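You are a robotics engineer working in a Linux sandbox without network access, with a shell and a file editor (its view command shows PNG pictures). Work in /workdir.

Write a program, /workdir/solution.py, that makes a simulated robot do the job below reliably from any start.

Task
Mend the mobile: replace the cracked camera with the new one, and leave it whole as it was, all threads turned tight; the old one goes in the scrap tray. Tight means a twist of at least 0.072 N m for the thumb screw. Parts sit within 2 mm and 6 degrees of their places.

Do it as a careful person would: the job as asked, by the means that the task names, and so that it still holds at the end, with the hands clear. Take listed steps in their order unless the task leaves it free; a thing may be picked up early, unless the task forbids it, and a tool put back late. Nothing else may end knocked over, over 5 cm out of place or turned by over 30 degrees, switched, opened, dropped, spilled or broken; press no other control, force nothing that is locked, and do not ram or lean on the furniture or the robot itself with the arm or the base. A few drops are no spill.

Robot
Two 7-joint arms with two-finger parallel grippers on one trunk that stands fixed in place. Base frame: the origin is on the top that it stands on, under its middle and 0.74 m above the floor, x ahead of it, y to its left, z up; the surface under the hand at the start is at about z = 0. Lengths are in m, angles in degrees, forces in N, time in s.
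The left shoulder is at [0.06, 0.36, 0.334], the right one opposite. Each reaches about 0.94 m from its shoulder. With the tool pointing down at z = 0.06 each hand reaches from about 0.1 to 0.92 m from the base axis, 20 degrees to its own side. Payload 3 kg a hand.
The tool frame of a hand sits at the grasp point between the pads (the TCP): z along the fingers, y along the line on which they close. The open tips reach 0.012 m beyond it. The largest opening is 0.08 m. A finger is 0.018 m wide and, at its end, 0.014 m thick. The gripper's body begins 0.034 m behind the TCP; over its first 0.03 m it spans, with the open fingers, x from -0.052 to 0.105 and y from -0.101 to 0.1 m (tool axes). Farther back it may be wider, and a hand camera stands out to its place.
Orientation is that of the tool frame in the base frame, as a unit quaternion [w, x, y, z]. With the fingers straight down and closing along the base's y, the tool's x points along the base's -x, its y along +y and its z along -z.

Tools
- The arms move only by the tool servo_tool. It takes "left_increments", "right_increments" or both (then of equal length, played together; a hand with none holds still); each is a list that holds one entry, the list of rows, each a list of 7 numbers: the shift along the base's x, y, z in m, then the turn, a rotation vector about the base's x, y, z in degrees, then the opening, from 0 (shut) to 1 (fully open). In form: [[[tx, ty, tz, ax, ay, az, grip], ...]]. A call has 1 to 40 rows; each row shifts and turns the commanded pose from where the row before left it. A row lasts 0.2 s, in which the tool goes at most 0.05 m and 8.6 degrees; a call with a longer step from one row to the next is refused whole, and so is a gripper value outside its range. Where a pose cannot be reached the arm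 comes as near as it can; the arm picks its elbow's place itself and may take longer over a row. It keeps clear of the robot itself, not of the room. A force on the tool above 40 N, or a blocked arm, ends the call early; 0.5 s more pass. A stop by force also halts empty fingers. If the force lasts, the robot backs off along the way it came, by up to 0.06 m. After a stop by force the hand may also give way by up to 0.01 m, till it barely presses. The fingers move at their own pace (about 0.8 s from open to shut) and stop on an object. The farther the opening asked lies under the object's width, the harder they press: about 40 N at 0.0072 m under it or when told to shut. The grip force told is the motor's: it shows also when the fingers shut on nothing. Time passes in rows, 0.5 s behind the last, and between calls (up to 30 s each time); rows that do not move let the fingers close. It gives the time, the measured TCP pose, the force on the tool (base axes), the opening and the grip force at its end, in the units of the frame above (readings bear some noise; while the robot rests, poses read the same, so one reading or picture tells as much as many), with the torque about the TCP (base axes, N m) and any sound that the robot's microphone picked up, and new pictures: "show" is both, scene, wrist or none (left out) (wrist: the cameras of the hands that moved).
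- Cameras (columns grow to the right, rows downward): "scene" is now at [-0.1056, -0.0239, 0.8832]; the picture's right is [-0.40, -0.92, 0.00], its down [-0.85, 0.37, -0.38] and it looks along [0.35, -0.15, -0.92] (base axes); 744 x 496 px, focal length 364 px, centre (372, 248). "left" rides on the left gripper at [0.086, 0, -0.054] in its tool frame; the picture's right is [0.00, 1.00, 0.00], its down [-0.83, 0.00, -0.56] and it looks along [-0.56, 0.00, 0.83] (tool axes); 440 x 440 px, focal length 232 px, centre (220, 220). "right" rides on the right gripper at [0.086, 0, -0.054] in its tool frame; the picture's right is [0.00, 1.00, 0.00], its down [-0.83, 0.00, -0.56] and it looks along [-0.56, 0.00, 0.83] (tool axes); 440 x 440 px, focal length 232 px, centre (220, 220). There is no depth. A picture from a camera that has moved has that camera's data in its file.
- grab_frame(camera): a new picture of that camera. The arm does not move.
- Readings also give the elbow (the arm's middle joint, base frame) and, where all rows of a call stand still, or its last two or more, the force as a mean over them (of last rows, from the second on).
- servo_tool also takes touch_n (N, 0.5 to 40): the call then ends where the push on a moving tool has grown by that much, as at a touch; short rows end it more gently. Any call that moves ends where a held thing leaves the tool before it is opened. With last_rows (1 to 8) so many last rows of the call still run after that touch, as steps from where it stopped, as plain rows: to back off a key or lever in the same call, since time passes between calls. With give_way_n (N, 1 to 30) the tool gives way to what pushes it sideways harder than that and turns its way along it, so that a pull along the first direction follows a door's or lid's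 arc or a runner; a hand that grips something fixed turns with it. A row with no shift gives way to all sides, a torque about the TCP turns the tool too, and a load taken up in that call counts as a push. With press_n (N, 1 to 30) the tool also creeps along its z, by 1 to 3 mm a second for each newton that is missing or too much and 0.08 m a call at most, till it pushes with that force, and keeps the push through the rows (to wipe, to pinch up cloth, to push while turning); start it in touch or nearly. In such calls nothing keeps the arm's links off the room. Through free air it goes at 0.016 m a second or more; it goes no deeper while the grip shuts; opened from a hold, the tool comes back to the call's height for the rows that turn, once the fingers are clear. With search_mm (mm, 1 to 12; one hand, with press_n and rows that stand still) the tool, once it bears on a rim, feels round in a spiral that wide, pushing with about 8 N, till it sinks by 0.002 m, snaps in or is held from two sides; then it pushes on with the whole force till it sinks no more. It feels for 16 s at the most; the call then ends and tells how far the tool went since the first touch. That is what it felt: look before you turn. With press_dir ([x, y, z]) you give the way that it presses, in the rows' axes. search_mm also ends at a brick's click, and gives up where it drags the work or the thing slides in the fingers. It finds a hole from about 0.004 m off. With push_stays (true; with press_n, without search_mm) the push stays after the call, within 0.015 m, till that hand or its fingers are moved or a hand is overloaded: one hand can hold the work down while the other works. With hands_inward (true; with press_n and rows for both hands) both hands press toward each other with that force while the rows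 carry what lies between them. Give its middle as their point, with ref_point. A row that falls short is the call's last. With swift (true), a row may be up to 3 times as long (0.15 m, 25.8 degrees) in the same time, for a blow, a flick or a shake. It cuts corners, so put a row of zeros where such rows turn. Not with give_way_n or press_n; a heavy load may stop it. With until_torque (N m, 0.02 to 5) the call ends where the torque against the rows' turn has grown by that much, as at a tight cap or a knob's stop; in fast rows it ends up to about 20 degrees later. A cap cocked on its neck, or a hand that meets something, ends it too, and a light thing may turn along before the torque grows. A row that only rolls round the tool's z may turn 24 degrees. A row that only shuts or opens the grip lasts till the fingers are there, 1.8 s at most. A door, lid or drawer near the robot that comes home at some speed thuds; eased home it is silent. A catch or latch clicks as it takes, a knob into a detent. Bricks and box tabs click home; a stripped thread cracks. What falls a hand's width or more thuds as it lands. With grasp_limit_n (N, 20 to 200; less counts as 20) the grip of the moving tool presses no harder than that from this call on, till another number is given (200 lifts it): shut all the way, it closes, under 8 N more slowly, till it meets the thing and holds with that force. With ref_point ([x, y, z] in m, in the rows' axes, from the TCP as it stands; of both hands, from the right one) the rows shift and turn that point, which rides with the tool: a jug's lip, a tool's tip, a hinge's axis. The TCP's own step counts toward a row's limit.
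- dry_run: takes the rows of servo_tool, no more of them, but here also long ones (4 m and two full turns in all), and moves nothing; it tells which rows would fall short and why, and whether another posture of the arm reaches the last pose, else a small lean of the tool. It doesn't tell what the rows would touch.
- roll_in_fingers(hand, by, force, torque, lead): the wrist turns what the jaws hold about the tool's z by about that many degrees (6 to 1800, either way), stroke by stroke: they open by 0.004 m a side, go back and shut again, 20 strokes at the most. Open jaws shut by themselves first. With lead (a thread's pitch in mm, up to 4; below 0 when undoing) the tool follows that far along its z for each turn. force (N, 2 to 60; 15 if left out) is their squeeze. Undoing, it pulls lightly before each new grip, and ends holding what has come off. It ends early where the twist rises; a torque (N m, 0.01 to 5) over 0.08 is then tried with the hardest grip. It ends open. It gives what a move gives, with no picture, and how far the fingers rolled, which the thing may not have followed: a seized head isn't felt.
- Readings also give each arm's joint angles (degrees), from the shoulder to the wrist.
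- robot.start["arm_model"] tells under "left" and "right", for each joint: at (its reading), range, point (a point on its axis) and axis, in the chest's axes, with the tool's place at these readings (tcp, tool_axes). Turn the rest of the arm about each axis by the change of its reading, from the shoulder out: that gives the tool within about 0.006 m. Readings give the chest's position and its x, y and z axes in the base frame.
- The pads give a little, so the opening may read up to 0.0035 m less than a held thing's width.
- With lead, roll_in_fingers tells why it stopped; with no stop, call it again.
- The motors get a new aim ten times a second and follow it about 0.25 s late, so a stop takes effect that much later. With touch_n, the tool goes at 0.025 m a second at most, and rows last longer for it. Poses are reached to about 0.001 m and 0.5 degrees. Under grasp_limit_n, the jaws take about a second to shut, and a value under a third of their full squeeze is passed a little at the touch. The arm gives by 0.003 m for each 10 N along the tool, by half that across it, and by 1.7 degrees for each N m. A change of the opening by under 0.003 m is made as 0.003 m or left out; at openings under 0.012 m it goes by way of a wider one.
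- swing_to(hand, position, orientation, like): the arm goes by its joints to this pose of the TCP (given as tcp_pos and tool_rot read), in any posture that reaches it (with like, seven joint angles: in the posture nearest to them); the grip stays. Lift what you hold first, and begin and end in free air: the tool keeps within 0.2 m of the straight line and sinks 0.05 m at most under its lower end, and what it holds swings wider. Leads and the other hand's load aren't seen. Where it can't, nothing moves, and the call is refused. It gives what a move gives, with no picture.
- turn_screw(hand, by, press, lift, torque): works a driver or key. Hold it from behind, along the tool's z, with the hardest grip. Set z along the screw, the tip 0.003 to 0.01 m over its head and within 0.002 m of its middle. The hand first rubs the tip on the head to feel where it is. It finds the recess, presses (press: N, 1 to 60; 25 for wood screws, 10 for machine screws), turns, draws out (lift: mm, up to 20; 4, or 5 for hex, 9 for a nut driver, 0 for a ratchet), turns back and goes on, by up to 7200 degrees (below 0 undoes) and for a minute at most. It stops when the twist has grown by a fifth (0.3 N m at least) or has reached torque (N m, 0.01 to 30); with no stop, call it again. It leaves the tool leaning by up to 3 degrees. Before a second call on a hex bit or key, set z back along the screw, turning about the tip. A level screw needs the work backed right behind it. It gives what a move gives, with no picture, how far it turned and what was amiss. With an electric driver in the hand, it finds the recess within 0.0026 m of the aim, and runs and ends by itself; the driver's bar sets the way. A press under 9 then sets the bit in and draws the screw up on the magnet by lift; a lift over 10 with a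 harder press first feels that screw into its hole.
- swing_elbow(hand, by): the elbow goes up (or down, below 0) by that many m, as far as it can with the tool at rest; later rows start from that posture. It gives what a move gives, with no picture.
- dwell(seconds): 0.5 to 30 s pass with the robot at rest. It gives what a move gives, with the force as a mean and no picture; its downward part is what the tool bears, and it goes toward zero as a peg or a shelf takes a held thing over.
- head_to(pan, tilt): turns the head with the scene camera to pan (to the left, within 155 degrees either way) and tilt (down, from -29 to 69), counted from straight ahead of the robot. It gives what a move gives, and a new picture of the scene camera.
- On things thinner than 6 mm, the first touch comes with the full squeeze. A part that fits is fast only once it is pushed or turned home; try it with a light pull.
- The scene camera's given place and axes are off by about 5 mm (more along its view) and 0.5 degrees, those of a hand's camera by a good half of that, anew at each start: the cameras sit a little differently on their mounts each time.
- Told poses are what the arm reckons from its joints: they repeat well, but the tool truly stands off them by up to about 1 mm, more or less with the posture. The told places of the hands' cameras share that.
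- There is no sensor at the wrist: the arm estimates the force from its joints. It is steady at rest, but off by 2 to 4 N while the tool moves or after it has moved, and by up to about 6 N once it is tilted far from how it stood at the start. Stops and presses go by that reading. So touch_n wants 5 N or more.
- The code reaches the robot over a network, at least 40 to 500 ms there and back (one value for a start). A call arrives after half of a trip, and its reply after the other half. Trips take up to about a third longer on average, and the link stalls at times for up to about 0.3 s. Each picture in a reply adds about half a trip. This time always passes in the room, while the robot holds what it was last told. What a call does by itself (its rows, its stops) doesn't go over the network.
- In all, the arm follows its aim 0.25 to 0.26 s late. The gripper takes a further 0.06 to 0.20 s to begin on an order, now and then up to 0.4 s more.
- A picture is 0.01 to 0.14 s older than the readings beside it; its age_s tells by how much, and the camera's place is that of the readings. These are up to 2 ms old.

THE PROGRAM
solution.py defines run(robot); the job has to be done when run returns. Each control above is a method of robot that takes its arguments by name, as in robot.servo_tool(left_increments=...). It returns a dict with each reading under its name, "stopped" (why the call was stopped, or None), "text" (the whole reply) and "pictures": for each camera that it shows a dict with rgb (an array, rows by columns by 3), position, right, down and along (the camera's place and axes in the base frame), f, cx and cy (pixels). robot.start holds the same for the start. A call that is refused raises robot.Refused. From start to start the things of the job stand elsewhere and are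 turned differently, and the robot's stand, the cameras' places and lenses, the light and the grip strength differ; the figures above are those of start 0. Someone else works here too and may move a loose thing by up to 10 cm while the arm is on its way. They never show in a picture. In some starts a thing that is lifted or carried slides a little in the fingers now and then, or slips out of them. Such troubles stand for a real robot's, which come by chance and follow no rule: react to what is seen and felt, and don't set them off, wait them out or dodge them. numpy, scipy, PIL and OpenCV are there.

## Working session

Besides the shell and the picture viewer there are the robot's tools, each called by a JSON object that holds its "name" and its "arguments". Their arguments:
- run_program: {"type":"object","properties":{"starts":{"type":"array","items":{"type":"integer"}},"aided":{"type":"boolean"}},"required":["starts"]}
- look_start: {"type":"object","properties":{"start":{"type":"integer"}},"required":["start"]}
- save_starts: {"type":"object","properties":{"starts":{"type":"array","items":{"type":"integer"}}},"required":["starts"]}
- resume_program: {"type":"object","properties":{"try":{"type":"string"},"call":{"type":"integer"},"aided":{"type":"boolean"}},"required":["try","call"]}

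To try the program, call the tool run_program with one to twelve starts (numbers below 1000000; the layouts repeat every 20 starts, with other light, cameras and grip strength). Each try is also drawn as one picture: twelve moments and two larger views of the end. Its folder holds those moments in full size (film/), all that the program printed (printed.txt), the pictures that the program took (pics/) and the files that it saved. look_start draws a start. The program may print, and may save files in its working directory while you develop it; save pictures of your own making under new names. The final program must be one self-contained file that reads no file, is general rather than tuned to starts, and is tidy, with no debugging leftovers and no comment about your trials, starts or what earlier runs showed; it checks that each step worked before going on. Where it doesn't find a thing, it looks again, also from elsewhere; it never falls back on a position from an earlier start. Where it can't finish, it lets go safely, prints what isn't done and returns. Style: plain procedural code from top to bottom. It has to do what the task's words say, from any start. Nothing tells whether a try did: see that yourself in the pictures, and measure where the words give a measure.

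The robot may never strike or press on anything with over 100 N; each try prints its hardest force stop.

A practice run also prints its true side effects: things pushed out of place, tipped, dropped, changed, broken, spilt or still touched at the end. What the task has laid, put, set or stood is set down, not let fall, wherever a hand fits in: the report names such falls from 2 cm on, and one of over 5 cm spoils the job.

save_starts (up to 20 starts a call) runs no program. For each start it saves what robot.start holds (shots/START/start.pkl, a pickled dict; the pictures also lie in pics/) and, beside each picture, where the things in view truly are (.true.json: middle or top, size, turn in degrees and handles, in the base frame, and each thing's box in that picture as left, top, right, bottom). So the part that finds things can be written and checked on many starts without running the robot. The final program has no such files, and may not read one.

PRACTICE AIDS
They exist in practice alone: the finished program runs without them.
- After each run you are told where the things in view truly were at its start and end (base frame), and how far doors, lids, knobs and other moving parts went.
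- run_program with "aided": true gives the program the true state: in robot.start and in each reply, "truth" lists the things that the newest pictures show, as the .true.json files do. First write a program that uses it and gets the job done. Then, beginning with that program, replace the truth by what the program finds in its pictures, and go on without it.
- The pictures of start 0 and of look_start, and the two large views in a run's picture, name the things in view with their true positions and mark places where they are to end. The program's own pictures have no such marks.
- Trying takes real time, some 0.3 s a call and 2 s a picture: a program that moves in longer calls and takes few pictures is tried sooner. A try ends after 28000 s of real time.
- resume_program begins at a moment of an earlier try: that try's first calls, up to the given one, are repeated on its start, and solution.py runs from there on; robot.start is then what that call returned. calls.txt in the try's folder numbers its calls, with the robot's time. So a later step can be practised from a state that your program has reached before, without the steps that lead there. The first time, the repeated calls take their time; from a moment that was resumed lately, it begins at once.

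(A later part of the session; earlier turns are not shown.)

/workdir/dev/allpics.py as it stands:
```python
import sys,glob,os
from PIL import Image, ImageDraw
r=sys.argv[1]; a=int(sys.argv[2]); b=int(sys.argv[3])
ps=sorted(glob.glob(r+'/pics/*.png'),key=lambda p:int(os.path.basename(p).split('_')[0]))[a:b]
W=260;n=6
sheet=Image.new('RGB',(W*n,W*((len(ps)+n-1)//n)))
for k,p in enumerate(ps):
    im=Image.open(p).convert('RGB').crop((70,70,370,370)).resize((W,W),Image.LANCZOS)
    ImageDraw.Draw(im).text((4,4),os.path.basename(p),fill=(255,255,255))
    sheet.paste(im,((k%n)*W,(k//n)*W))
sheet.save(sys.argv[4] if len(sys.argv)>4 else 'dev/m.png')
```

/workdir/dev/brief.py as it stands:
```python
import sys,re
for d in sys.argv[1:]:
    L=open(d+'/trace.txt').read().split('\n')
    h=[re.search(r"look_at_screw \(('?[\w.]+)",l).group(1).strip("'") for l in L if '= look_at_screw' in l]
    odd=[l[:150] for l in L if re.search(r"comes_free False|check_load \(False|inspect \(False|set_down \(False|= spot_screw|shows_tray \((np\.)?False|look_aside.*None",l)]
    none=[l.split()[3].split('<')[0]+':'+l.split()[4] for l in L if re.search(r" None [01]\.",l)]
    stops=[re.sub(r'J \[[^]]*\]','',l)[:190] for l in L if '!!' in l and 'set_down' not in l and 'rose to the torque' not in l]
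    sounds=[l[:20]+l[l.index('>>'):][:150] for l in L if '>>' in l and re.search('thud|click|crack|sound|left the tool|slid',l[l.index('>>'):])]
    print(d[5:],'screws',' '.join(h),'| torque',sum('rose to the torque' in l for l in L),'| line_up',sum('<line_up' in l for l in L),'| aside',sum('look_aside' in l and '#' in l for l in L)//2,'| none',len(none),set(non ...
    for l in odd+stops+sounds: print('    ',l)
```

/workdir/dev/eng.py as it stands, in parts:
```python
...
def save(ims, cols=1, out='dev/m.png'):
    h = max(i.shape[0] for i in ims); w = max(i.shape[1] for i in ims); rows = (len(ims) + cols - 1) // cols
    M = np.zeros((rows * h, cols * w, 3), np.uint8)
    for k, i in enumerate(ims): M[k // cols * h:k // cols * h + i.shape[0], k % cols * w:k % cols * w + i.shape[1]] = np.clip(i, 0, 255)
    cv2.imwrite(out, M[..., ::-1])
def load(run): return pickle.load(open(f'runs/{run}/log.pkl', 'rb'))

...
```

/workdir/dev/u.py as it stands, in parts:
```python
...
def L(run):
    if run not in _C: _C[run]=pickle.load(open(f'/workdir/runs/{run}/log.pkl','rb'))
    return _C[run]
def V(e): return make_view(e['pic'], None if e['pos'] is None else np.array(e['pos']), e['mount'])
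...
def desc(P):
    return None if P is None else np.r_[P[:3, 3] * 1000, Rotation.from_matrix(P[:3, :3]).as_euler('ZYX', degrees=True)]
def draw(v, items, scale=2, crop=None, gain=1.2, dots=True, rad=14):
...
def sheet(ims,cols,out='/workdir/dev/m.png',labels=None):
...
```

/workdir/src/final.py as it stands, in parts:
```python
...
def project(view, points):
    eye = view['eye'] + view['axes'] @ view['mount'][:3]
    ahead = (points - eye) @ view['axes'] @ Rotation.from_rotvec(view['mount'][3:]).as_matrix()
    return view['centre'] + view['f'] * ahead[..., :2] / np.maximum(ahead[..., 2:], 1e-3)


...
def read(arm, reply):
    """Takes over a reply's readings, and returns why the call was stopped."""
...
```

{"name": "run_program", "arguments": {"starts": [90,91,92,93,94,95,96,97,98,99,100,102], "aided": false}}

```text
start 90: the program ran to its end; ended at 625 s after 270 calls; force stops 0; side effects: none; picture: runs/053_start90/film.png
truly, at the start (base frame, m): new camera middle [0.254, -0.102, 0.013], turned -179.0 degrees; yellow back cover middle [0.295, 0.03, 0.023], turned -90.0 degrees; scrap top [0.23, -0.195, 0.01], turned 170.0 degrees; rugged mobile leaflet middle [0.575, 0.03, 0.133], turned -90.0 degrees; teal work mat middle [0.31, 0.03, 0.008], turned -90.0 degrees; rugged mobile middle [0.295, 0.03, 0.018], turned -90.0 degrees; scrap tray middle [0.23, -0.195, 0.017], turned 170.0 degrees
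truly, at the end (base frame, m): thick phone battery middle [0.295, 0.049, 0.021], turned -91.0 degrees; new camera middle [0.295, -0.003, 0.022], turned 179.0 degrees; yellow back cover middle [0.295, 0.03, 0.023], turned -91.0 degrees; thumb screw middle [0.294, -0.025, 0.032], turned 101.0 degrees; cracked camera middle [0.23, -0.195, 0.017], turned -115.0 degrees; scrap top [0.23, -0.195, 0.01], turned 170.0 degrees
The mobile is mended.

start 91: the program ran to its end; ended at 682 s after 289 calls; force stops 0; side effects: none; picture: runs/053_start91/film.png
truly, at the start (base frame, m): new camera middle [0.24, 0.124, 0.013], turned 154.0 degrees; yellow back cover middle [0.295, 0.08, 0.023], turned -90.0 degrees; scrap top [0.261, -0.162, 0.01], turned 136.0 degrees; rugged mobile leaflet middle [0.582, 0.065, 0.133], turned -88.0 degrees; scrap tray middle [0.261, -0.162, 0.017], turned 136.0 degrees
truly, at the end (base frame, m): thick phone battery middle [0.296, 0.099, 0.021], turned -91.0 degrees; new camera middle [0.295, 0.048, 0.022], turned 89.0 degrees; yellow back cover middle [0.295, 0.081, 0.023], turned -91.0 degrees; thumb screw middle [0.294, 0.025, 0.032], turned 110.0 degrees; cracked camera middle [0.261, -0.161, 0.017], turned -120.0 degrees; scrap top [0.261, -0.162, 0.01], turned 136.0 degrees
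The mobile is mended.

start 92: the program ran to its end; ended at 580 s after 270 calls; force stops 0; side effects: none; picture: runs/053_start92/film.png
truly, at the start (base frame, m): new camera middle [0.283, -0.002, 0.013], turned -99.0 degrees; yellow back cover middle [0.345, 0.03, 0.023], turned -90.0 degrees; scrap top [0.351, -0.202, 0.01], turned 165.0 degrees; rugged mobile leaflet middle [0.63, 0.032, 0.133], turned -91.0 degrees; scrap tray middle [0.351, -0.202, 0.017], turned 165.0 degrees; teal work mat middle [0.36, 0.03, 0.008], turned -90.0 degrees; rugged mobile middle [0.345, 0.03, 0.018], turned -90.0 degrees
truly, at the end (base frame, m): thick phone battery middle [0.345, 0.049, 0.021], turned -90.0 degrees; new camera middle [0.345, -0.003, 0.022], turned -1.0 degrees; yellow back cover middle [0.344, 0.031, 0.023], turned -90.0 degrees; thumb screw middle [0.344, -0.025, 0.032], turned 99.0 degrees; cracked camera middle [0.352, -0.201, 0.017], turned -104.0 degrees; scrap top [0.351, -0.202, 0.01], turned 165.0 degrees
The mobile is mended.

start 93: the program ran to its end; ended at 717 s after 308 calls; force stops 0; side effects: none; picture: runs/053_start93/film.png
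truly, at the start (base frame, m): new camera middle [0.255, -0.166, 0.013], turned -139.0 degrees; yellow back cover middle [0.295, 0.08, 0.023], turned -90.0 degrees; scrap top [0.375, -0.14, 0.01], turned -90.0 degrees; rugged mobile leaflet middle [0.584, 0.063, 0.133], turned -89.0 degrees; scrap tray middle [0.375, -0.14, 0.017], turned -90.0 degrees
truly, at the end (base frame, m): thick phone battery middle [0.296, 0.098, 0.021], turned -91.0 degrees; new camera middle [0.295, 0.047, 0.022], turned -91.0 degrees; yellow back cover middle [0.296, 0.08, 0.023], turned -91.0 degrees; cracked camera middle [0.374, -0.142, 0.017], turned -30.0 degrees; scrap top [0.375, -0.14, 0.01], turned -90.0 degrees
The mobile is mended.

start 94: the program ran to its end; ended at 676 s after 311 calls; force stops 0; side effects: none; picture: runs/053_start94/film.png
truly, at the start (base frame, m): new camera middle [0.175, -0.141, 0.013], turned -33.0 degrees; yellow back cover middle [0.295, 0.03, 0.023], turned -90.0 degrees; thumb screw middle [0.295, 0.086, 0.032], turned -90.0 degrees; scrap top [0.259, -0.134, 0.01], turned 74.0 degrees; rugged mobile leaflet middle [0.573, 0.042, 0.133], turned -90.0 degrees
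truly, at the end (base frame, m): thick phone battery middle [0.296, 0.048, 0.021], turned -91.0 degrees; new camera middle [0.295, -0.003, 0.022], turned -1.0 degrees; yellow back cover middle [0.295, 0.03, 0.023], turned -91.0 degrees; thumb screw middle [0.294, -0.026, 0.032], turned 111.0 degrees; cracked camera middle [0.259, -0.135, 0.017], turned -165.0 degrees; scrap top [0.259, -0.134, 0.01], turned 74.0 degrees
The mobile is mended.

start 95: the program ran to its end; ended at 648 s after 282 calls; force stops 0; side effects: none; picture: runs/053_start95/film.png
truly, at the start (base frame, m): new camera middle [0.301, -0.1, 0.013], turned 69.0 degrees; yellow back cover middle [0.345, 0.03, 0.023], turned -90.0 degrees; thumb screw middle [0.345, 0.086, 0.032], turned -90.0 degrees; thumb screw middle [0.345, -0.025, 0.032], turned -90.0 degrees; scrap top [0.323, -0.206, 0.01], turned -150.0 degrees; rugged mobile leaflet middle [0.627, 0.046, 0.133], turned -89.0 degrees; scrap tray middle [0.323, -0.206, 0.017], turned -150.0 degrees; teal work mat middle [0.36, 0.03, 0.008], turned -90.0 degrees
truly, at the end (base frame, m): thick phone battery middle [0.346, 0.047, 0.021], turned -90.0 degrees; new camera middle [0.345, -0.004, 0.022], turned 90.0 degrees; yellow back cover middle [0.345, 0.029, 0.023], turned -90.0 degrees; thumb screw middle [0.345, -0.027, 0.032], turned 80.0 degrees; cracked camera middle [0.322, -0.208, 0.017], turned -89.0 degrees; scrap top [0.323, -0.206, 0.01], turned -150.0 degrees
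The mobile is mended.

start 96: the program ran to its end; ended at 623 s after 293 calls; force stops 0; side effects: none; picture: runs/053_start96/film.png
truly, at the start (base frame, m): new camera middle [0.191, -0.125, 0.013], turned -71.0 degrees; yellow back cover middle [0.295, 0.03, 0.023], turned -90.0 degrees; thumb screw middle [0.295, 0.086, 0.032], turned -90.0 degrees; thumb screw middle [0.295, -0.025, 0.032], turned -90.0 degrees; scrap top [0.375, -0.19, 0.01], turned -90.0 degrees; rugged mobile leaflet middle [0.58, 0.044, 0.133], turned -88.0 degrees; teal work mat middle [0.31, 0.03, 0.008], turned -90.0 degrees; rugged mobile middle [0.295, 0.03, 0.018], turned -90.0 degrees; scrap tray middle [0.375, -0.19, 0.017], turned -90.0 degrees
truly, at the end (base frame, m): thick phone battery middle [0.295, 0.048, 0.021], turned -91.0 degrees; new camera middle [0.295, -0.003, 0.022], turned -1.0 degrees; yellow back cover middle [0.295, 0.031, 0.023], turned -91.0 degrees; thumb screw middle [0.296, 0.086, 0.032], turned 96.0 degrees; thumb screw middle [0.294, -0.025, 0.032], turned 109.0 degrees; cracked camera middle [0.374, -0.191, 0.017], turned -15.0 degrees; scrap top [0.375, -0.19, 0.01], turned -90.0 degrees
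The mobile is mended.

start 97: the program ran to its end; ended at 765 s after 330 calls; force stops 0; side effects: none; picture: runs/053_start97/film.png
truly, at the start (base frame, m): new camera middle [0.221, -0.082, 0.013], turned 18.0 degrees; yellow back cover middle [0.295, 0.03, 0.023], turned -90.0 degrees; scrap top [0.267, -0.203, 0.01], turned 153.0 degrees; rugged mobile leaflet middle [0.581, 0.016, 0.133], turned -92.0 degrees; scrap tray middle [0.267, -0.203, 0.017], turned 153.0 degrees
truly, at the end (base frame, m): thick phone battery middle [0.296, 0.048, 0.021], turned -91.0 degrees; new camera middle [0.295, -0.004, 0.022], turned -1.0 degrees; yellow back cover middle [0.296, 0.03, 0.023], turned -91.0 degrees; cracked camera middle [0.268, -0.204, 0.017], turned -117.0 degrees; scrap top [0.267, -0.203, 0.01], turned 154.0 degrees
The mobile is mended.

start 98: the program ran to its end; ended at 582 s after 283 calls; force stops 0; side effects: none; picture: runs/053_start98/film.png
truly, at the start (base frame, m): new camera middle [0.203, 0.122, 0.013], turned -26.0 degrees; yellow back cover middle [0.295, 0.03, 0.023], turned -90.0 degrees; scrap top [0.375, -0.19, 0.01], turned -90.0 degrees; rugged mobile leaflet middle [0.58, 0.015, 0.133], turned -89.0 degrees; scrap tray middle [0.375, -0.19, 0.017], turned -90.0 degrees
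truly, at the end (base frame, m): yellow back cover middle [0.295, 0.03, 0.023], turned -91.0 degrees; cracked camera middle [0.374, -0.192, 0.017], turned -15.0 degrees; scrap top [0.375, -0.19, 0.01], turned -90.0 degrees
The mobile is mended.

start 99: the program ran to its end; ended at 598 s after 281 calls; force stops 0; side effects: none; picture: runs/053_start99/film.png
truly, at the start (base frame, m): new camera middle [0.224, 0.124, 0.013], turned 28.0 degrees; yellow back cover middle [0.295, 0.03, 0.023], turned -90.0 degrees; scrap top [0.255, -0.204, 0.01], turned -71.0 degrees; rugged mobile leaflet middle [0.575, 0.03, 0.133], turned -90.0 degrees; scrap tray middle [0.255, -0.204, 0.017], turned -71.0 degrees; rugged mobile middle [0.295, 0.03, 0.018], turned -90.0 degrees; teal work mat middle [0.31, 0.03, 0.008], turned -90.0 degrees
truly, at the end (base frame, m): yellow back cover middle [0.295, 0.03, 0.023], turned -91.0 degrees; cracked camera middle [0.256, -0.205, 0.017], turned -131.0 degrees; scrap top [0.255, -0.204, 0.01], turned -71.0 degrees
The mobile is mended.

start 100: the program ran to its end; ended at 630 s after 270 calls; force stops 0; side effects: none; picture: runs/053_start100/film.png
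truly, at the start (base frame, m): new camera middle [0.192, 0.036, 0.013], turned -38.0 degrees; yellow back cover middle [0.295, -0.02, 0.023], turned -90.0 degrees; scrap top [0.253, -0.256, 0.01], turned 31.0 degrees; scrap tray middle [0.253, -0.256, 0.017], turned 31.0 degrees; rugged mobile leaflet middle [0.58, -0.008, 0.133], turned -90.0 degrees; rugged mobile middle [0.295, -0.02, 0.018], turned -90.0 degrees; teal work mat middle [0.31, -0.02, 0.008], turned -90.0 degrees
truly, at the end (base frame, m): thick phone battery middle [0.296, -0.002, 0.021], turned -91.0 degrees; new camera middle [0.295, -0.053, 0.022], turned -1.0 degrees; yellow back cover middle [0.295, -0.02, 0.023], turned -91.0 degrees; thumb screw middle [0.294, -0.076, 0.032], turned 100.0 degrees; cracked camera middle [0.253, -0.257, 0.017], turned -120.0 degrees; scrap top [0.253, -0.256, 0.01], turned 31.0 degrees
The mobile is mended.

start 102: the program ran to its end; ended at 677 s after 282 calls; force stops 0; side effects: none; picture: runs/053_start102/film.png
truly, at the start (base frame, m): new camera middle [0.271, -0.042, 0.013], turned -91.0 degrees; yellow back cover middle [0.345, -0.02, 0.023], turned -90.0 degrees; thumb screw middle [0.345, 0.036, 0.032], turned -90.0 degrees; thumb screw middle [0.345, -0.075, 0.032], turned -90.0 degrees; scrap top [0.303, -0.154, 0.01], turned -82.0 degrees; rugged mobile leaflet middle [0.634, -0.018, 0.133], turned -91.0 degrees; scrap tray middle [0.303, -0.154, 0.017], turned -82.0 degrees; teal work mat middle [0.36, -0.02, 0.008], turned -90.0 degrees; rugged mobile middle [0.345, -0.02, 0.018], turned -90.0 degrees
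truly, at the end (base frame, m): thick phone battery middle [0.346, -0.003, 0.021], turned -91.0 degrees; new camera middle [0.345, -0.054, 0.022], turned -1.0 degrees; yellow back cover middle [0.345, -0.021, 0.023], turned -91.0 degrees; thumb screw middle [0.346, 0.035, 0.032], turned 93.0 degrees; thumb screw middle [0.344, -0.076, 0.032], turned 92.0 degrees; cracked camera middle [0.303, -0.154, 0.017], turned -143.0 degrees; scrap top [0.303, -0.154, 0.01], turned -82.0 degrees
The mobile is mended.
```

```bash
cd /workdir && python3 dev/brief.py runs/053_*; for s in 98 99; do grep -E "= inspect.*lens" runs/053_start$s/trace.txt | tail -1; grep "= look_inside" runs/053_start$s/trace.txt | tail -1; done
```

```text
053_start100 screws 8.6 8.4 12.8 12.5 12.5 8.6 12.5 8.3 | torque 2 | line_up 8 | aside 0 | none 0 
053_start102 screws 8.8 8.5 13.2 12.7 12.6 8.2 12.5 8.3 | torque 2 | line_up 4 | aside 1 | none 2 {'inspect:new'}
      354.6 = inspect (False, 'lens', 0.013, '[271.3 -41.7 20.2 | 88.1 3.7 0.3]')
053_start90 screws 8.6 8.5 12.7 12.9 13.0 8.8 12.8 8.4 | torque 2 | line_up 7 | aside 0 | none 0 
053_start91 screws 8.6 8.6 12.7 12.8 12.6 8.4 12.6 8.5 | torque 2 | line_up 13 | aside 0 | none 0 
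      358.4   #165 move<take<seat_new_camera r [0.2391, 0.1237, 0.0252] w 0.0305 F [1.3, -1.7, 1.4]  !! stopped in row 6 (right hand): the force on the tool changed by as much as was asked; the c
053_start92 screws 8.7 8.2 13.1 12.7 12.7 8.7 13.3 9.1 | torque 2 | line_up 8 | aside 0 | none 0 
053_start93 screws 8.7 8.4 12.7 12.6 12.7 8.1 12.6 8.4 | torque 2 | line_up 3 | aside 0 | none 10 {'seek:new'}
053_start94 screws 8.5 8.5 12.9 12.7 12.6 8.1 12.3 8.3 | torque 2 | line_up 38 | aside 0 | none 3 {'seek:new'}
053_start95 screws 8.8 8.4 13.2 12.6 12.6 8.5 13.2 8.9 | torque 2 | line_up 19 | aside 0 | none 0 
053_start96 screws 8.7 8.5 12.5 12.4 12.3 8.7 13.0 8.8 | torque 2 | line_up 24 | aside 0 | none 0 
053_start97 screws 8.9 8.3 12.8 12.3 12.3 7.9 12.6 8.5 | torque 2 | line_up 24 | aside 0 | none 0 
      429.4 = check_load (False, '[0.4 0.0 1.3 | -180.0 0.0 0.0]')
      428.1   #198 move<take<put_on_cover r [0.2945, 0.2009, 0.0557] w 0.0456 F [-0.1, -1.6, 0.0]  !! stopped in row 7 (right hand): the held thing left the tool; the commanded pose is now the me
053_start98 screws 8.5 8.6 13.1 13.2 13.1 8.7 12.6 8.6 | torque 2 | line_up 8 | aside 0 | none 0 
053_start99 screws 8.5 8.5 12.4 12.6 12.6 8.4 12.3 8.2 | torque 2 | line_up 7 | aside 0 | none 0 
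 339.2 = inspect (True, 'lens', 0.013, '[294.4 -3.5 28.0 | 90.0 0.0 0.0]')
 343.9 = look_inside [294.4 30.2 32.0 | -90.5 0.0 0.0]
 347.1 = inspect (True, 'lens', 0.013, '[295.3 -3.5 28.0 | 89.7 0.0 0.0]')
 352.2 = look_inside [295.2 29.5 32.0 | -90.1 0.0 0.0]
```

```bash
cd /workdir && cat > dev/t31.py <<'EOF'
exec(open('dev/u.py').read())
log=L('053_start93'); ims=[];lab=[]
for i,e in enumerate(log):
    if 'seek<seat' in e['tag'] or ('look_over' in e['tag'] and 27<=i<=37):
        v=V(e); u=project(v,np.array([0.255,-0.166,0.019]))
        print(i,e['hand'],desc(e['H'])[:4],'pixel',u.round(),'off',((np.array([0.255,-0.166])-e['H'][:2,3])*1000).round())
log=L('053_start91')
for i,e in enumerate(log):
    if 'inspect' in e['tag'] and 330<e['t']<358:
        ims.append(draw(V(e),[],scale=2,gain=1)[200:760,160:720]); lab.append(f"91 v{i}")
e=L('053_start93')[0]; ims.append(cv2.resize(np.asarray(e['pic']['rgb'])[90:370,230:510],None,fx=2,fy=2)); lab.append('93 head')
sheet(ims,3,labels=lab)
EOF
python3 dev/t31.py; grep -E "#16[3-8] " runs/053_start91/trace.txt | sed 's/J \[[^]]*\]//' | cut -c1-330
```

```text
27 left [312.3   81.5  130.1  179.77] pixel [485. 249.] off [ -57. -248.]
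28 left [375.9  81.  130.2 -29.8] pixel [-108.  206.] off [-121. -247.]
29 left [ 215.2    80.8   129.7  -104.79] pixel [294. 344.] off [  40. -247.]
30 left [375.2  220.7  129.6  -30.27] pixel [-170.  267.] off [-120. -387.]
31 left [375.6  -59.4  129.8  -30.02] pixel [ -8. 121.] off [-121. -107.]
32 right [215.7 220.4 130.5 119.9] pixel [ 36940. -72131.] off [  39. -386.]
33 right [215.7  -59.1  130.   104.95] pixel [199.  -2.] off [  39. -107.]
34 left [375.3  360.8  129.7  -29.91] pixel [-222.  309.] off [-120. -527.]
35 left [ 375.3  -199.2   130.    -30.27] pixel [157. -28.] off [-120.   33.]
36 left [ 215.9 -199.1  130.4 -120. ] pixel [246. 127.] off [39. 33.]
 356.2   #164 move<reach<take r [0.2391, 0.1241, 0.0427] w 0.0305 F [-0.2, -1.6, 1.1]  
 358.4   #165 move<take<seat_new_camera r [0.2391, 0.1237, 0.0252] w 0.0305 F [1.3, -1.7, 1.4]  !! stopped in row 6 (right hand): the force on the tool changed by as much as was asked; the commanded pose now lies on the row's line, as far along as the tool got
 359.9   #166 set_grip<take<seat_new_camera r [0.2397, 0.1234, 0.0251] w 0.017 F [0.6, -1.8, -0.1]  
 362.2   #167 move<take<seat_new_camera r [0.2397, 0.1233, 0.0594] w 0.017 F [0.3, -0.4, -1.8]  
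```

View /workdir/dev/m.png

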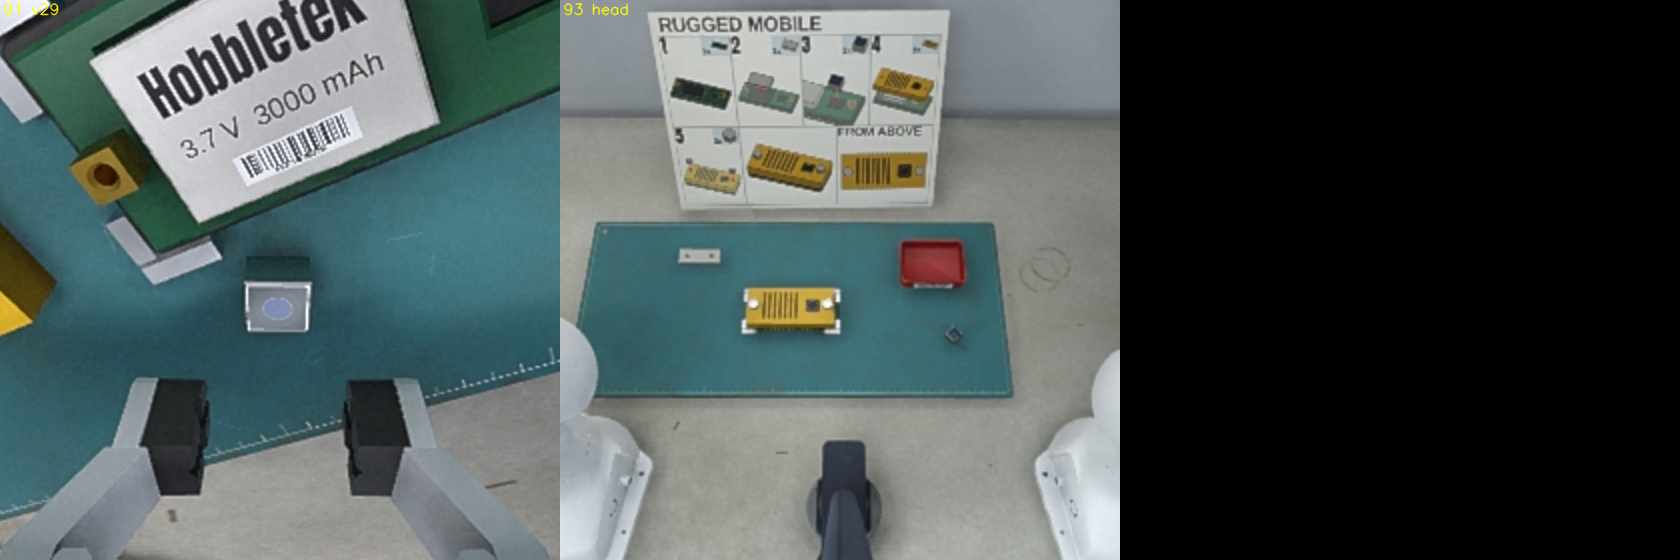

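```bash
cd /workdir && cp -r src src_v053 && ./build.sh final && cmp solution.py src/final.py && awk 'length>120' solution.py | wc -l && grep -nE "open\(|pickle|truth|import|print\(" solution.py && (python3 -m pyflakes solution.py 2>&1 | head) ; diff solution_13of13.py solution.py; md5sum solution.py
```

```text
1257 solution.py
0
7:import cv2
8:import numpy as np
9:from scipy.ndimage import map_coordinates
10:from scipy.optimize import least_squares
11:from scipy.spatial.transform import Rotation
1249:            print(f"Stopped because {reason}. Not done: {', '.join(name for name, _ in steps[done:])}.")
1252:        print('The mobile is mended.')
1257:            print(f"The {arm['side']} hand is not back in its place: {reason}.")
python3.13: No module named pyflakes
23a24
> SEARCH_TURNS = 0, 80
146a148
> CASING = box_edges(0, 0.009, 0.009, step=0.0015)
148c150
< UPSIDE_DOWN = dict(face='metal', share=0.85, edges=box_edges(0, 0.009, 0.009, step=0.0015))
---
> UPSIDE_DOWN = dict(face='metal', share=0.85, edges=CASING)
260,261c262,264
<     """What to scan for: the thing itself, and a camera's dark glass alone, which also shows on a bright ground."""
<     return [thing, dict(thing, edges=GLASS)] if thing.get('face') in ('lens', 'cracks') else [thing]
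---
>     """What to scan for: the thing itself; of a camera also what is left to see on a bright ground, or in glare."""
>     parts = dict(lens=[GLASS, CASING], cracks=[GLASS]).get(thing.get('face'), [])
>     return [thing] + [dict(thing, edges=edges) for edges in parts]
399c402,403
<         return inside.min() > max(0.1, 0.45 * inside.max(), 1.3 * np.percentile(outside, 75))
---
>         return (inside.min() > max(0.1, 0.45 * inside.max(), 1.3 * np.percentile(outside, 75))
>                 and not shows_face(view, NEW_CAMERA, pose))
589,590c593,594
< def look_over(job, place, turn=0):
<     """A view of a place from above, or None if the hand does not get there."""
---
> def look_over(job, place, turn):
>     """A view of a place from above, at least so far round from the handiest; None if the hand does not get there."""
592a597,598
>     hands.sort(key=lambda hand: -handiness(job, arm, hand))
>     hand = next(hand for hand in hands if abs(wrapped(yaw_of(hand) - yaw_of(hands[0]))) >= turn)
594,595c600
<         travel(job, arm, max(hands, key=lambda hand: handiness(job, arm, hand)) @ frame(yaw=turn),
<                None if arm['load'] else 1.0)
---
>         travel(job, arm, hand, None if arm['load'] else 1.0)
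600a606,614
> def look_aside(job, arm):
>     """A view with the hand turned aside for a moment, so that what glared in the last one does not."""
>     here = arm['pose']
>     reach(arm, max(here @ frame(yaw=-45), here @ frame(yaw=45), key=lambda hand: handiness(job, arm, hand)))
>     view = look(arm)
>     reach(arm, here)
>     return view
> 
> 
613c627,628
<     for place, turn in [(last, 0), (last, 80)] + [(place, 0) for place in search_grid(job, last)]:
---
>     for place, turn in [(place, turn) for places in ([last], search_grid(job, last))
>                         for turn in SEARCH_TURNS for place in places]:
668a684,686
>             view = look_aside(job, arm)
>             pose = find_near(view, thing, aim)
>         if pose is None:
895c913
<             views = [look_over(job, place, turn) for turn in (0, 80)]
---
>             views = [look_over(job, place, turn) for turn in SEARCH_TURNS]
1f0f4ffa68e58f5d2fb48fd644f3a8a8  solution.py
```

{"name": "run_program", "arguments": {"starts": [101,103,104,105,106,107,108,109,110,111,112,114], "aided": false}}

```text
start 101: the program ran to its end; ended at 671 s after 300 calls; force stops 0; side effects: none; picture: runs/054_start101/film.png
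truly, at the start (base frame, m): new camera middle [0.162, -0.102, 0.013], turned -5.0 degrees; yellow back cover middle [0.295, 0.08, 0.023], turned -90.0 degrees; scrap top [0.254, -0.112, 0.01], turned -113.0 degrees; rugged mobile leaflet middle [0.577, 0.106, 0.133], turned -89.0 degrees; teal work mat middle [0.31, 0.08, 0.008], turned -90.0 degrees; rugged mobile middle [0.295, 0.08, 0.018], turned -90.0 degrees; scrap tray middle [0.254, -0.112, 0.017], turned -113.0 degrees
truly, at the end (base frame, m): thick phone battery middle [0.295, 0.098, 0.021], turned -91.0 degrees; new camera middle [0.295, 0.047, 0.022], turned 89.0 degrees; yellow back cover middle [0.295, 0.08, 0.023], turned -91.0 degrees; thumb screw middle [0.294, 0.024, 0.032], turned 101.0 degrees; cracked camera middle [0.254, -0.112, 0.017], turned -53.0 degrees; scrap top [0.254, -0.112, 0.01], turned -113.0 degrees
The mobile is mended.

start 103: the program ran to its end; ended at 648 s after 293 calls; force stops 0; side effects: none; picture: runs/054_start103/film.png
truly, at the start (base frame, m): new camera middle [0.294, -0.124, 0.013], turned 69.0 degrees; yellow back cover middle [0.345, -0.02, 0.023], turned -90.0 degrees; thumb screw middle [0.345, 0.036, 0.032], turned -90.0 degrees; thumb screw middle [0.345, -0.075, 0.032], turned -90.0 degrees; scrap top [0.216, -0.203, 0.01], turned 13.0 degrees; rugged mobile leaflet middle [0.64, -0.024, 0.133], turned -90.0 degrees; scrap tray middle [0.216, -0.203, 0.017], turned 13.0 degrees; teal work mat middle [0.36, -0.02, 0.008], turned -90.0 degrees; rugged mobile middle [0.345, -0.02, 0.018], turned -90.0 degrees
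truly, at the end (base frame, m): thick phone battery middle [0.345, -0.001, 0.021], turned -91.0 degrees; new camera middle [0.345, -0.052, 0.022], turned 90.0 degrees; yellow back cover middle [0.345, -0.019, 0.023], turned -90.0 degrees; thumb screw middle [0.345, 0.036, 0.032], turned 100.0 degrees; thumb screw middle [0.344, -0.075, 0.032], turned 96.0 degrees; cracked camera middle [0.215, -0.204, 0.017], turned -106.0 degrees; scrap top [0.216, -0.203, 0.01], turned 13.0 degrees
The mobile is mended.

start 104: the program ran to its end; ended at 659 s after 270 calls; force stops 0; side effects: none; picture: runs/054_start104/film.png
truly, at the start (base frame, m): new camera middle [0.2, -0.007, 0.013], turned 50.0 degrees; yellow back cover middle [0.295, 0.08, 0.023], turned -90.0 degrees; scrap top [0.375, -0.14, 0.01], turned -90.0 degrees; rugged mobile leaflet middle [0.576, 0.094, 0.133], turned -89.0 degrees; scrap tray middle [0.375, -0.14, 0.017], turned -90.0 degrees; teal work mat middle [0.31, 0.08, 0.008], turned -90.0 degrees; rugged mobile middle [0.295, 0.08, 0.018], turned -90.0 degrees
truly, at the end (base frame, m): thick phone battery middle [0.296, 0.098, 0.021], turned -91.0 degrees; new camera middle [0.295, 0.048, 0.022], turned 89.0 degrees; yellow back cover middle [0.295, 0.081, 0.023], turned -91.0 degrees; cracked camera middle [0.375, -0.141, 0.017], turned -30.0 degrees; scrap top [0.375, -0.14, 0.01], turned -90.0 degrees
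The mobile is mended.

start 105: the program ran to its end; ended at 672 s after 285 calls; force stops 0; side effects: none; picture: runs/054_start105/film.png
truly, at the start (base frame, m): new camera middle [0.204, -0.112, 0.013], turned -81.0 degrees; yellow back cover middle [0.295, 0.03, 0.023], turned -90.0 degrees; thumb screw middle [0.295, 0.086, 0.032], turned -90.0 degrees; scrap top [0.375, -0.19, 0.01], turned -90.0 degrees; rugged mobile leaflet middle [0.588, 0.023, 0.133], turned -90.0 degrees; scrap tray middle [0.375, -0.19, 0.017], turned -90.0 degrees; rugged mobile middle [0.295, 0.03, 0.018], turned -90.0 degrees; teal work mat middle [0.31, 0.03, 0.008], turned -90.0 degrees
truly, at the end (base frame, m): thick phone battery middle [0.295, 0.048, 0.021], turned -91.0 degrees; new camera middle [0.295, -0.003, 0.022], turned -91.0 degrees; yellow back cover middle [0.295, 0.03, 0.023], turned -91.0 degrees; thumb screw middle [0.296, 0.086, 0.032], turned 97.0 degrees; thumb screw middle [0.294, -0.025, 0.032], turned 103.0 degrees; cracked camera middle [0.375, -0.19, 0.017], turned -30.0 degrees; scrap top [0.375, -0.19, 0.01], turned -90.0 degrees
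The mobile is mended.

start 106: the program ran to its end; ended at 642 s after 290 calls; force stops 0; side effects: none; picture: runs/054_start106/film.png
truly, at the start (base frame, m): new camera middle [0.241, -0.153, 0.013], turned 150.0 degrees; yellow back cover middle [0.295, 0.03, 0.023], turned -90.0 degrees; thumb screw middle [0.295, 0.086, 0.032], turned -90.0 degrees; thumb screw middle [0.295, -0.025, 0.032], turned -90.0 degrees; scrap top [0.375, -0.19, 0.01], turned -90.0 degrees; rugged mobile leaflet middle [0.584, 0.068, 0.133], turned -92.0 degrees; scrap tray middle [0.375, -0.19, 0.017], turned -90.0 degrees; teal work mat middle [0.31, 0.03, 0.008], turned -90.0 degrees; rugged mobile middle [0.295, 0.03, 0.018], turned -90.0 degrees
truly, at the end (base frame, m): thick phone battery middle [0.296, 0.048, 0.021], turned -91.0 degrees; new camera middle [0.295, -0.003, 0.022], turned 179.0 degrees; yellow back cover middle [0.295, 0.029, 0.023], turned -91.0 degrees; thumb screw middle [0.296, 0.085, 0.032], turned 93.0 degrees; thumb screw middle [0.294, -0.026, 0.032], turned 97.0 degrees; cracked camera middle [0.376, -0.191, 0.017], turned -30.0 degrees; scrap top [0.375, -0.19, 0.01], turned -90.0 degrees
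The mobile is mended.

start 107: the program ran to its end; ended at 572 s after 284 calls; force stops 0; side effects: none; picture: runs/054_start107/film.png
truly, at the start (base frame, m): new camera middle [0.192, -0.084, 0.013], turned -132.0 degrees; yellow back cover middle [0.295, -0.02, 0.023], turned -90.0 degrees; scrap top [0.165, -0.209, 0.01], turned 30.0 degrees; rugged mobile leaflet middle [0.578, -0.037, 0.133], turned -91.0 degrees; teal work mat middle [0.31, -0.02, 0.008], turned -90.0 degrees; rugged mobile middle [0.295, -0.02, 0.018], turned -90.0 degrees; scrap tray middle [0.165, -0.209, 0.017], turned 30.0 degrees
truly, at the end (base frame, m): thick phone battery middle [0.295, -0.002, 0.021], turned -91.0 degrees; new camera middle [0.295, -0.053, 0.022], turned -91.0 degrees; yellow back cover middle [0.295, -0.019, 0.023], turned -91.0 degrees; thumb screw middle [0.294, -0.075, 0.032], turned 83.0 degrees; cracked camera middle [0.165, -0.209, 0.017], turned -120.0 degrees; scrap top [0.165, -0.209, 0.01], turned 30.0 degrees
The mobile is mended.

start 108: the program ran to its end; ended at 602 s after 273 calls; force stops 0; side effects: none; picture: runs/054_start108/film.png
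truly, at the start (base frame, m): new camera middle [0.304, -0.187, 0.013], turned -146.0 degrees; yellow back cover middle [0.345, 0.03, 0.023], turned -90.0 degrees; scrap top [0.425, -0.19, 0.01], turned -90.0 degrees; rugged mobile leaflet middle [0.632, 0.037, 0.133], turned -91.0 degrees; scrap tray middle [0.425, -0.19, 0.017], turned -90.0 degrees; teal work mat middle [0.36, 0.03, 0.008], turned -90.0 degrees; rugged mobile middle [0.345, 0.03, 0.018], turned -90.0 degrees
truly, at the end (base frame, m): thick phone battery middle [0.346, 0.049, 0.021], turned -91.0 degrees; new camera middle [0.345, -0.003, 0.022], turned -91.0 degrees; yellow back cover middle [0.346, 0.031, 0.023], turned -91.0 degrees; thumb screw middle [0.344, -0.025, 0.032], turned 76.0 degrees; cracked camera middle [0.425, -0.191, 0.017], turned -30.0 degrees; scrap top [0.425, -0.19, 0.01], turned -90.0 degrees
The mobile is mended.

start 109: the program ran to its end; ended at 577 s after 273 calls; force stops 0; side effects: none; picture: runs/054_start109/film.png
truly, at the start (base frame, m): new camera middle [0.211, 0.045, 0.013], turned -114.0 degrees; yellow back cover middle [0.295, -0.02, 0.023], turned -90.0 degrees; scrap top [0.258, -0.246, 0.01], turned 33.0 degrees; rugged mobile leaflet middle [0.578, 0.007, 0.133], turned -90.0 degrees; scrap tray middle [0.258, -0.246, 0.017], turned 33.0 degrees; teal work mat middle [0.31, -0.02, 0.008], turned -90.0 degrees; rugged mobile middle [0.295, -0.02, 0.018], turned -90.0 degrees
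truly, at the end (base frame, m): thick phone battery middle [0.295, -0.001, 0.021], turned -91.0 degrees; new camera middle [0.295, -0.053, 0.022], turned -91.0 degrees; yellow back cover middle [0.295, -0.019, 0.023], turned -91.0 degrees; thumb screw middle [0.294, -0.075, 0.032], turned 103.0 degrees; cracked camera middle [0.256, -0.246, 0.017], turned -101.0 degrees; scrap top [0.258, -0.246, 0.01], turned 33.0 degrees
The mobile is mended.

start 110: the program ran to its end; ended at 612 s after 275 calls; force stops 0; side effects: none; picture: runs/054_start110/film.png
truly, at the start (base frame, m): new camera middle [0.254, -0.102, 0.013], turned -179.0 degrees; yellow back cover middle [0.295, 0.03, 0.023], turned -90.0 degrees; scrap top [0.23, -0.195, 0.01], turned 170.0 degrees; rugged mobile leaflet middle [0.575, 0.03, 0.133], turned -90.0 degrees; teal work mat middle [0.31, 0.03, 0.008], turned -90.0 degrees; rugged mobile middle [0.295, 0.03, 0.018], turned -90.0 degrees; scrap tray middle [0.23, -0.195, 0.017], turned 170.0 degrees
truly, at the end (base frame, m): thick phone battery middle [0.295, 0.048, 0.021], turned -91.0 degrees; new camera middle [0.295, -0.003, 0.022], turned 179.0 degrees; yellow back cover middle [0.295, 0.03, 0.023], turned -91.0 degrees; thumb screw middle [0.294, -0.025, 0.032], turned 104.0 degrees; cracked camera middle [0.229, -0.195, 0.017], turned -115.0 degrees; scrap top [0.23, -0.195, 0.01], turned 170.0 degrees
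The mobile is mended.

start 111: the program ran to its end; ended at 654 s after 287 calls; force stops 0; side effects: none; picture: runs/054_start111/film.png
truly, at the start (base frame, m): new camera middle [0.24, 0.124, 0.013], turned 154.0 degrees; yellow back cover middle [0.295, 0.08, 0.023], turned -90.0 degrees; thumb screw middle [0.295, 0.136, 0.032], turned -90.0 degrees; thumb screw middle [0.295, 0.025, 0.032], turned -90.0 degrees; scrap top [0.261, -0.162, 0.01], turned 136.0 degrees; rugged mobile leaflet middle [0.582, 0.064, 0.133], turned -88.0 degrees; scrap tray middle [0.261, -0.162, 0.017], turned 136.0 degrees; teal work mat middle [0.31, 0.08, 0.008], turned -90.0 degrees; rugged mobile middle [0.295, 0.08, 0.018], turned -90.0 degrees
truly, at the end (base frame, m): thick phone battery middle [0.295, 0.097, 0.021], turned -91.0 degrees; new camera middle [0.295, 0.046, 0.022], turned 89.0 degrees; yellow back cover middle [0.295, 0.079, 0.023], turned -91.0 degrees; thumb screw middle [0.296, 0.135, 0.032], turned 80.0 degrees; thumb screw middle [0.294, 0.024, 0.032], turned 102.0 degrees; cracked camera middle [0.262, -0.162, 0.017], turned -119.0 degrees; scrap top [0.261, -0.162, 0.01], turned 136.0 degrees
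The mobile is mended.

start 112: the program ran to its end; ended at 613 s after 270 calls; force stops 0; side effects: none; picture: runs/054_start112/film.png
truly, at the start (base frame, m): new camera middle [0.283, -0.002, 0.013], turned -99.0 degrees; yellow back cover middle [0.345, 0.03, 0.023], turned -90.0 degrees; thumb screw middle [0.345, -0.025, 0.032], turned -90.0 degrees; scrap top [0.351, -0.202, 0.01], turned 165.0 degrees; scrap tray middle [0.351, -0.202, 0.017], turned 165.0 degrees; rugged mobile leaflet middle [0.63, 0.032, 0.133], turned -91.0 degrees; rugged mobile middle [0.345, 0.03, 0.018], turned -90.0 degrees; teal work mat middle [0.36, 0.03, 0.008], turned -90.0 degrees
truly, at the end (base frame, m): thick phone battery middle [0.345, 0.048, 0.021], turned -91.0 degrees; new camera middle [0.345, -0.004, 0.022], turned -1.0 degrees; yellow back cover middle [0.345, 0.03, 0.023], turned -91.0 degrees; thumb screw middle [0.344, -0.026, 0.032], turned 111.0 degrees; cracked camera middle [0.352, -0.201, 0.017], turned -105.0 degrees; scrap top [0.351, -0.202, 0.01], turned 165.0 degrees
The mobile is mended.

start 114: the program ran to its end; ended at 573 s after 280 calls; force stops 0; side effects: none; picture: runs/054_start114/film.png
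truly, at the start (base frame, m): new camera middle [0.175, -0.141, 0.013], turned -33.0 degrees; yellow back cover middle [0.295, 0.03, 0.023], turned -90.0 degrees; scrap top [0.259, -0.134, 0.01], turned 74.0 degrees; rugged mobile leaflet middle [0.573, 0.042, 0.133], turned -90.0 degrees; scrap tray middle [0.259, -0.134, 0.017], turned 74.0 degrees; teal work mat middle [0.31, 0.03, 0.008], turned -90.0 degrees; rugged mobile middle [0.295, 0.03, 0.018], turned -90.0 degrees
truly, at the end (base frame, m): thick phone battery middle [0.296, 0.047, 0.021], turned -91.0 degrees; new camera middle [0.295, -0.004, 0.022], turned -1.0 degrees; yellow back cover middle [0.295, 0.03, 0.023], turned -91.0 degrees; thumb screw middle [0.296, 0.085, 0.032], turned 112.0 degrees; thumb screw middle [0.294, -0.026, 0.032], turned 101.0 degrees; cracked camera middle [0.259, -0.134, 0.017], turned -165.0 degrees; scrap top [0.259, -0.134, 0.01], turned 74.0 degrees
The mobile is mended.
```

```bash
cd /workdir && md5sum solution.py runs/054_start101/solution.py && cat > dev/seq.py <<'EOF'
import sys,glob,os,json
import numpy as np
from PIL import Image, ImageDraw
runs=sys.argv[1:]
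W=200;H=124
sheet=Image.new('RGB',(W*6,H*((len(runs)*2+5)//6))); k=0
for r in runs:
    ps=sorted((p for p in glob.glob(r+'/pics/*.png') if 'scene' not in p),key=lambda p:int(os.path.basename(p).split('_')[0]))
    s=''
    for p in ps:
        j=json.load(open(p[:-3]+'json')); ax=np.array([j['right'],j['down'],j['along']]).T
        z=(np.array(j['position'])+ax@np.array([0,0.0404,0.0939]))[2]
        c='H' if z>0.2 else 'S' if z>0.12 else 'i' if z>0.088 else 'c' if z>0.045 else '.'
        s+=c
    print(r[5:],len(ps),'rolls',open(r+'/calls.txt').read().count('roll_in'),s[s.index('H'):])
    for p in (ps[-3],ps[-1]):
        im=Image.open(p).convert('RGB').crop((135,170,305,275)).resize((W,H),Image.LANCZOS)
        ImageDraw.Draw(im).text((3,2),r.split('start')[-1],fill=(255,255,255))
        sheet.paste(im,((k%6)*W,(k//6)*H));k+=1
sheet.save('dev/m.png')
EOF
python3 dev/seq.py runs/053_start97 runs/052_start71 runs/052_start70 runs/053_start90; echo; python3 dev/seq.py runs/049_* runs/050_*; echo; python3 dev/seq.py runs/054_*
```

```text
1f0f4ffa68e58f5d2fb48fd644f3a8a8  solution.py
1f0f4ffa68e58f5d2fb48fd644f3a8a8  runs/054_start101/solution.py
053_start97 58 rolls 2 HHScciScciccccHScccScSSccSSSiccSiccScScSicccSccc..Sccccccc
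052_start71 65 rolls 2 HHScciScciccccHScccScSSccSSSicSiccSccScHHScccScSiccSccc..Sccccccc
052_start70 55 rolls 2 HHScciScciccccHScccScSScccSSSiccSiccSicccSccc..Sccccccc
053_start90 48 rolls 2 HHScciScciccccHScccScSSccSSSicSiccSccc..Sccccccc

049_start64 51 rolls 2 HHScciScciccccHScccScSScccSSSiccSicccSccc..Sccccccc
049_start65 51 rolls 2 HHScciScciccccHScccScSScccSSSiccSicccSccc..Sccccccc
049_start66 48 rolls 2 HHScciScciccccHScccScSSccSSSicSiccSccc..Sccccccc
049_start72 51 rolls 2 HHScciScciccccHScccScSScccSSSiccSicccSccc..Sccccccc
049_start74 49 rolls 2 HHScciScciccccHScccScSSccSSSiccSiccSccc..Sccccccc
049_start75 51 rolls 2 HHScciScciccccHScccScSScccSSSiccSicccSccc..Sccccccc
050_start60 48 rolls 2 HHScciScciccccHScccScSSccSSSicSiccSccc..Sccccccc
050_start61 58 rolls 2 HHScciScciccccHScccScSSccSSSSSSSSSSSSSicSic.Sccc..Sccccccc
050_start62 51 rolls 2 HHScciScciccccHScccScSScccSSSiccSicccSccc..Sccccccc
050_start63 48 rolls 2 HHScciScciccccHScccScSSccSSSicSiccSccc..Sccccccc
050_start76 51 rolls 2 HHScciScciccccHScccScSScccSSSiccSicccSccc..Sccccccc
050_start77 51 rolls 2 HHScciScciccccHScccScSScccSSSiccSicccSccc..Sccccccc
050_start78 49 rolls 2 HHScciScciccccHScccScSScccSSSicSiccSccc..Sccccccc

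054_start101 56 rolls 2 HHScciScciccccHScccScSScccSSSSSSSSSSicSiccSccc..Sccccccc
054_start103 52 rolls 2 HHScciScciccccHScccScSSccSSSiccSicSiccSccc..Sccccccc
054_start104 48 rolls 2 HHScciScciccccHScccScSSccSSSicSiccSccc..Sccccccc
054_start105 49 rolls 2 HHScciScciccccHScccScSSccSSSiccSic.Sccc..Sccccccc
054_start106 51 rolls 2 HHScciScciccccHScccScSScccSSSiccSicccSccc..Sccccccc
054_start107 51 rolls 2 HHScciScciccccHScccScSScccSSSiccSicc.Sccc..Sccccccc
054_start108 49 rolls 2 HHScciScciccccHScccScSSccSSSiccSiccSccc..Sccccccc
054_start109 49 rolls 2 HHScciScciccccHScccScSScccSSSicSiccSccc..Sccccccc
054_start110 51 rolls 2 HHScciScciccccHScccScSScccSSSiccSicc.Sccc..Sccccccc
054_start111 48 rolls 2 HHScciScciccccHScccScSSccSSSicSiccSccc..Sccccccc
054_start112 49 rolls 2 HHScciScciccccHScccScSSccSSSiccSiccSccc..Sccccccc
054_start114 49 rolls 2 HHScciScciccccHScccScSSccSSSiccSiccSccc..Sccccccc
```

View /workdir/dev/m.png

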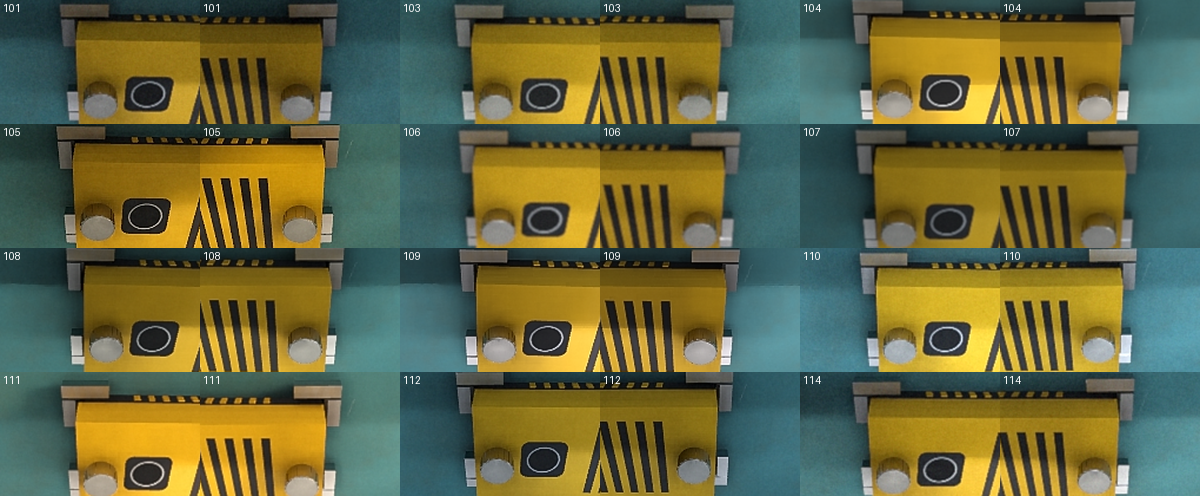

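```bash
cd /workdir && python3 dev/allpics.py runs/054_start103 28 40 dev/m2.png && python3 -c "
from PIL import Image
im=Image.open('dev/m2.png'); im.resize((im.width*5//6,im.height*5//6),Image.LANCZOS).save('dev/m2.png')"
```

```text
(no output)
```

View /workdir/dev/m2.png

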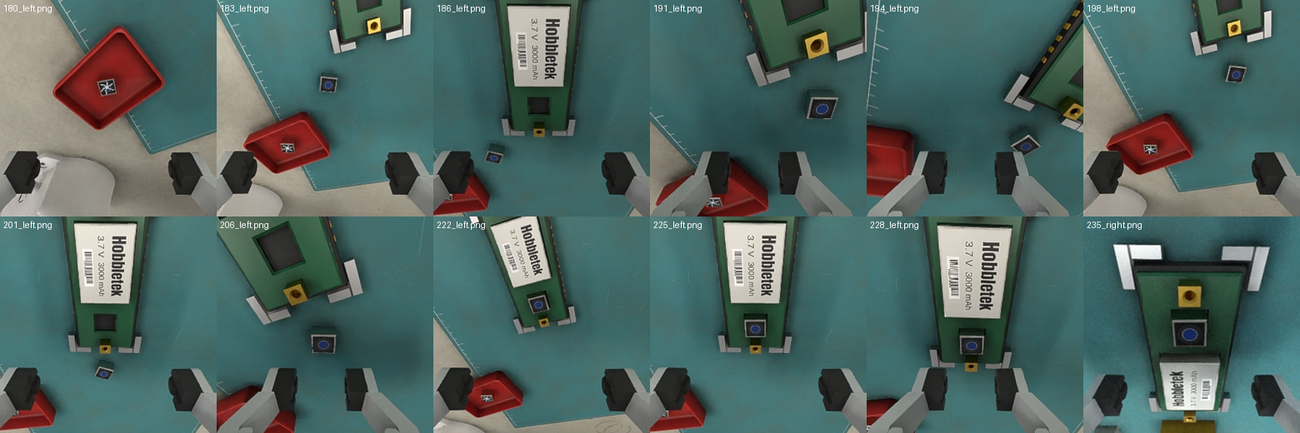

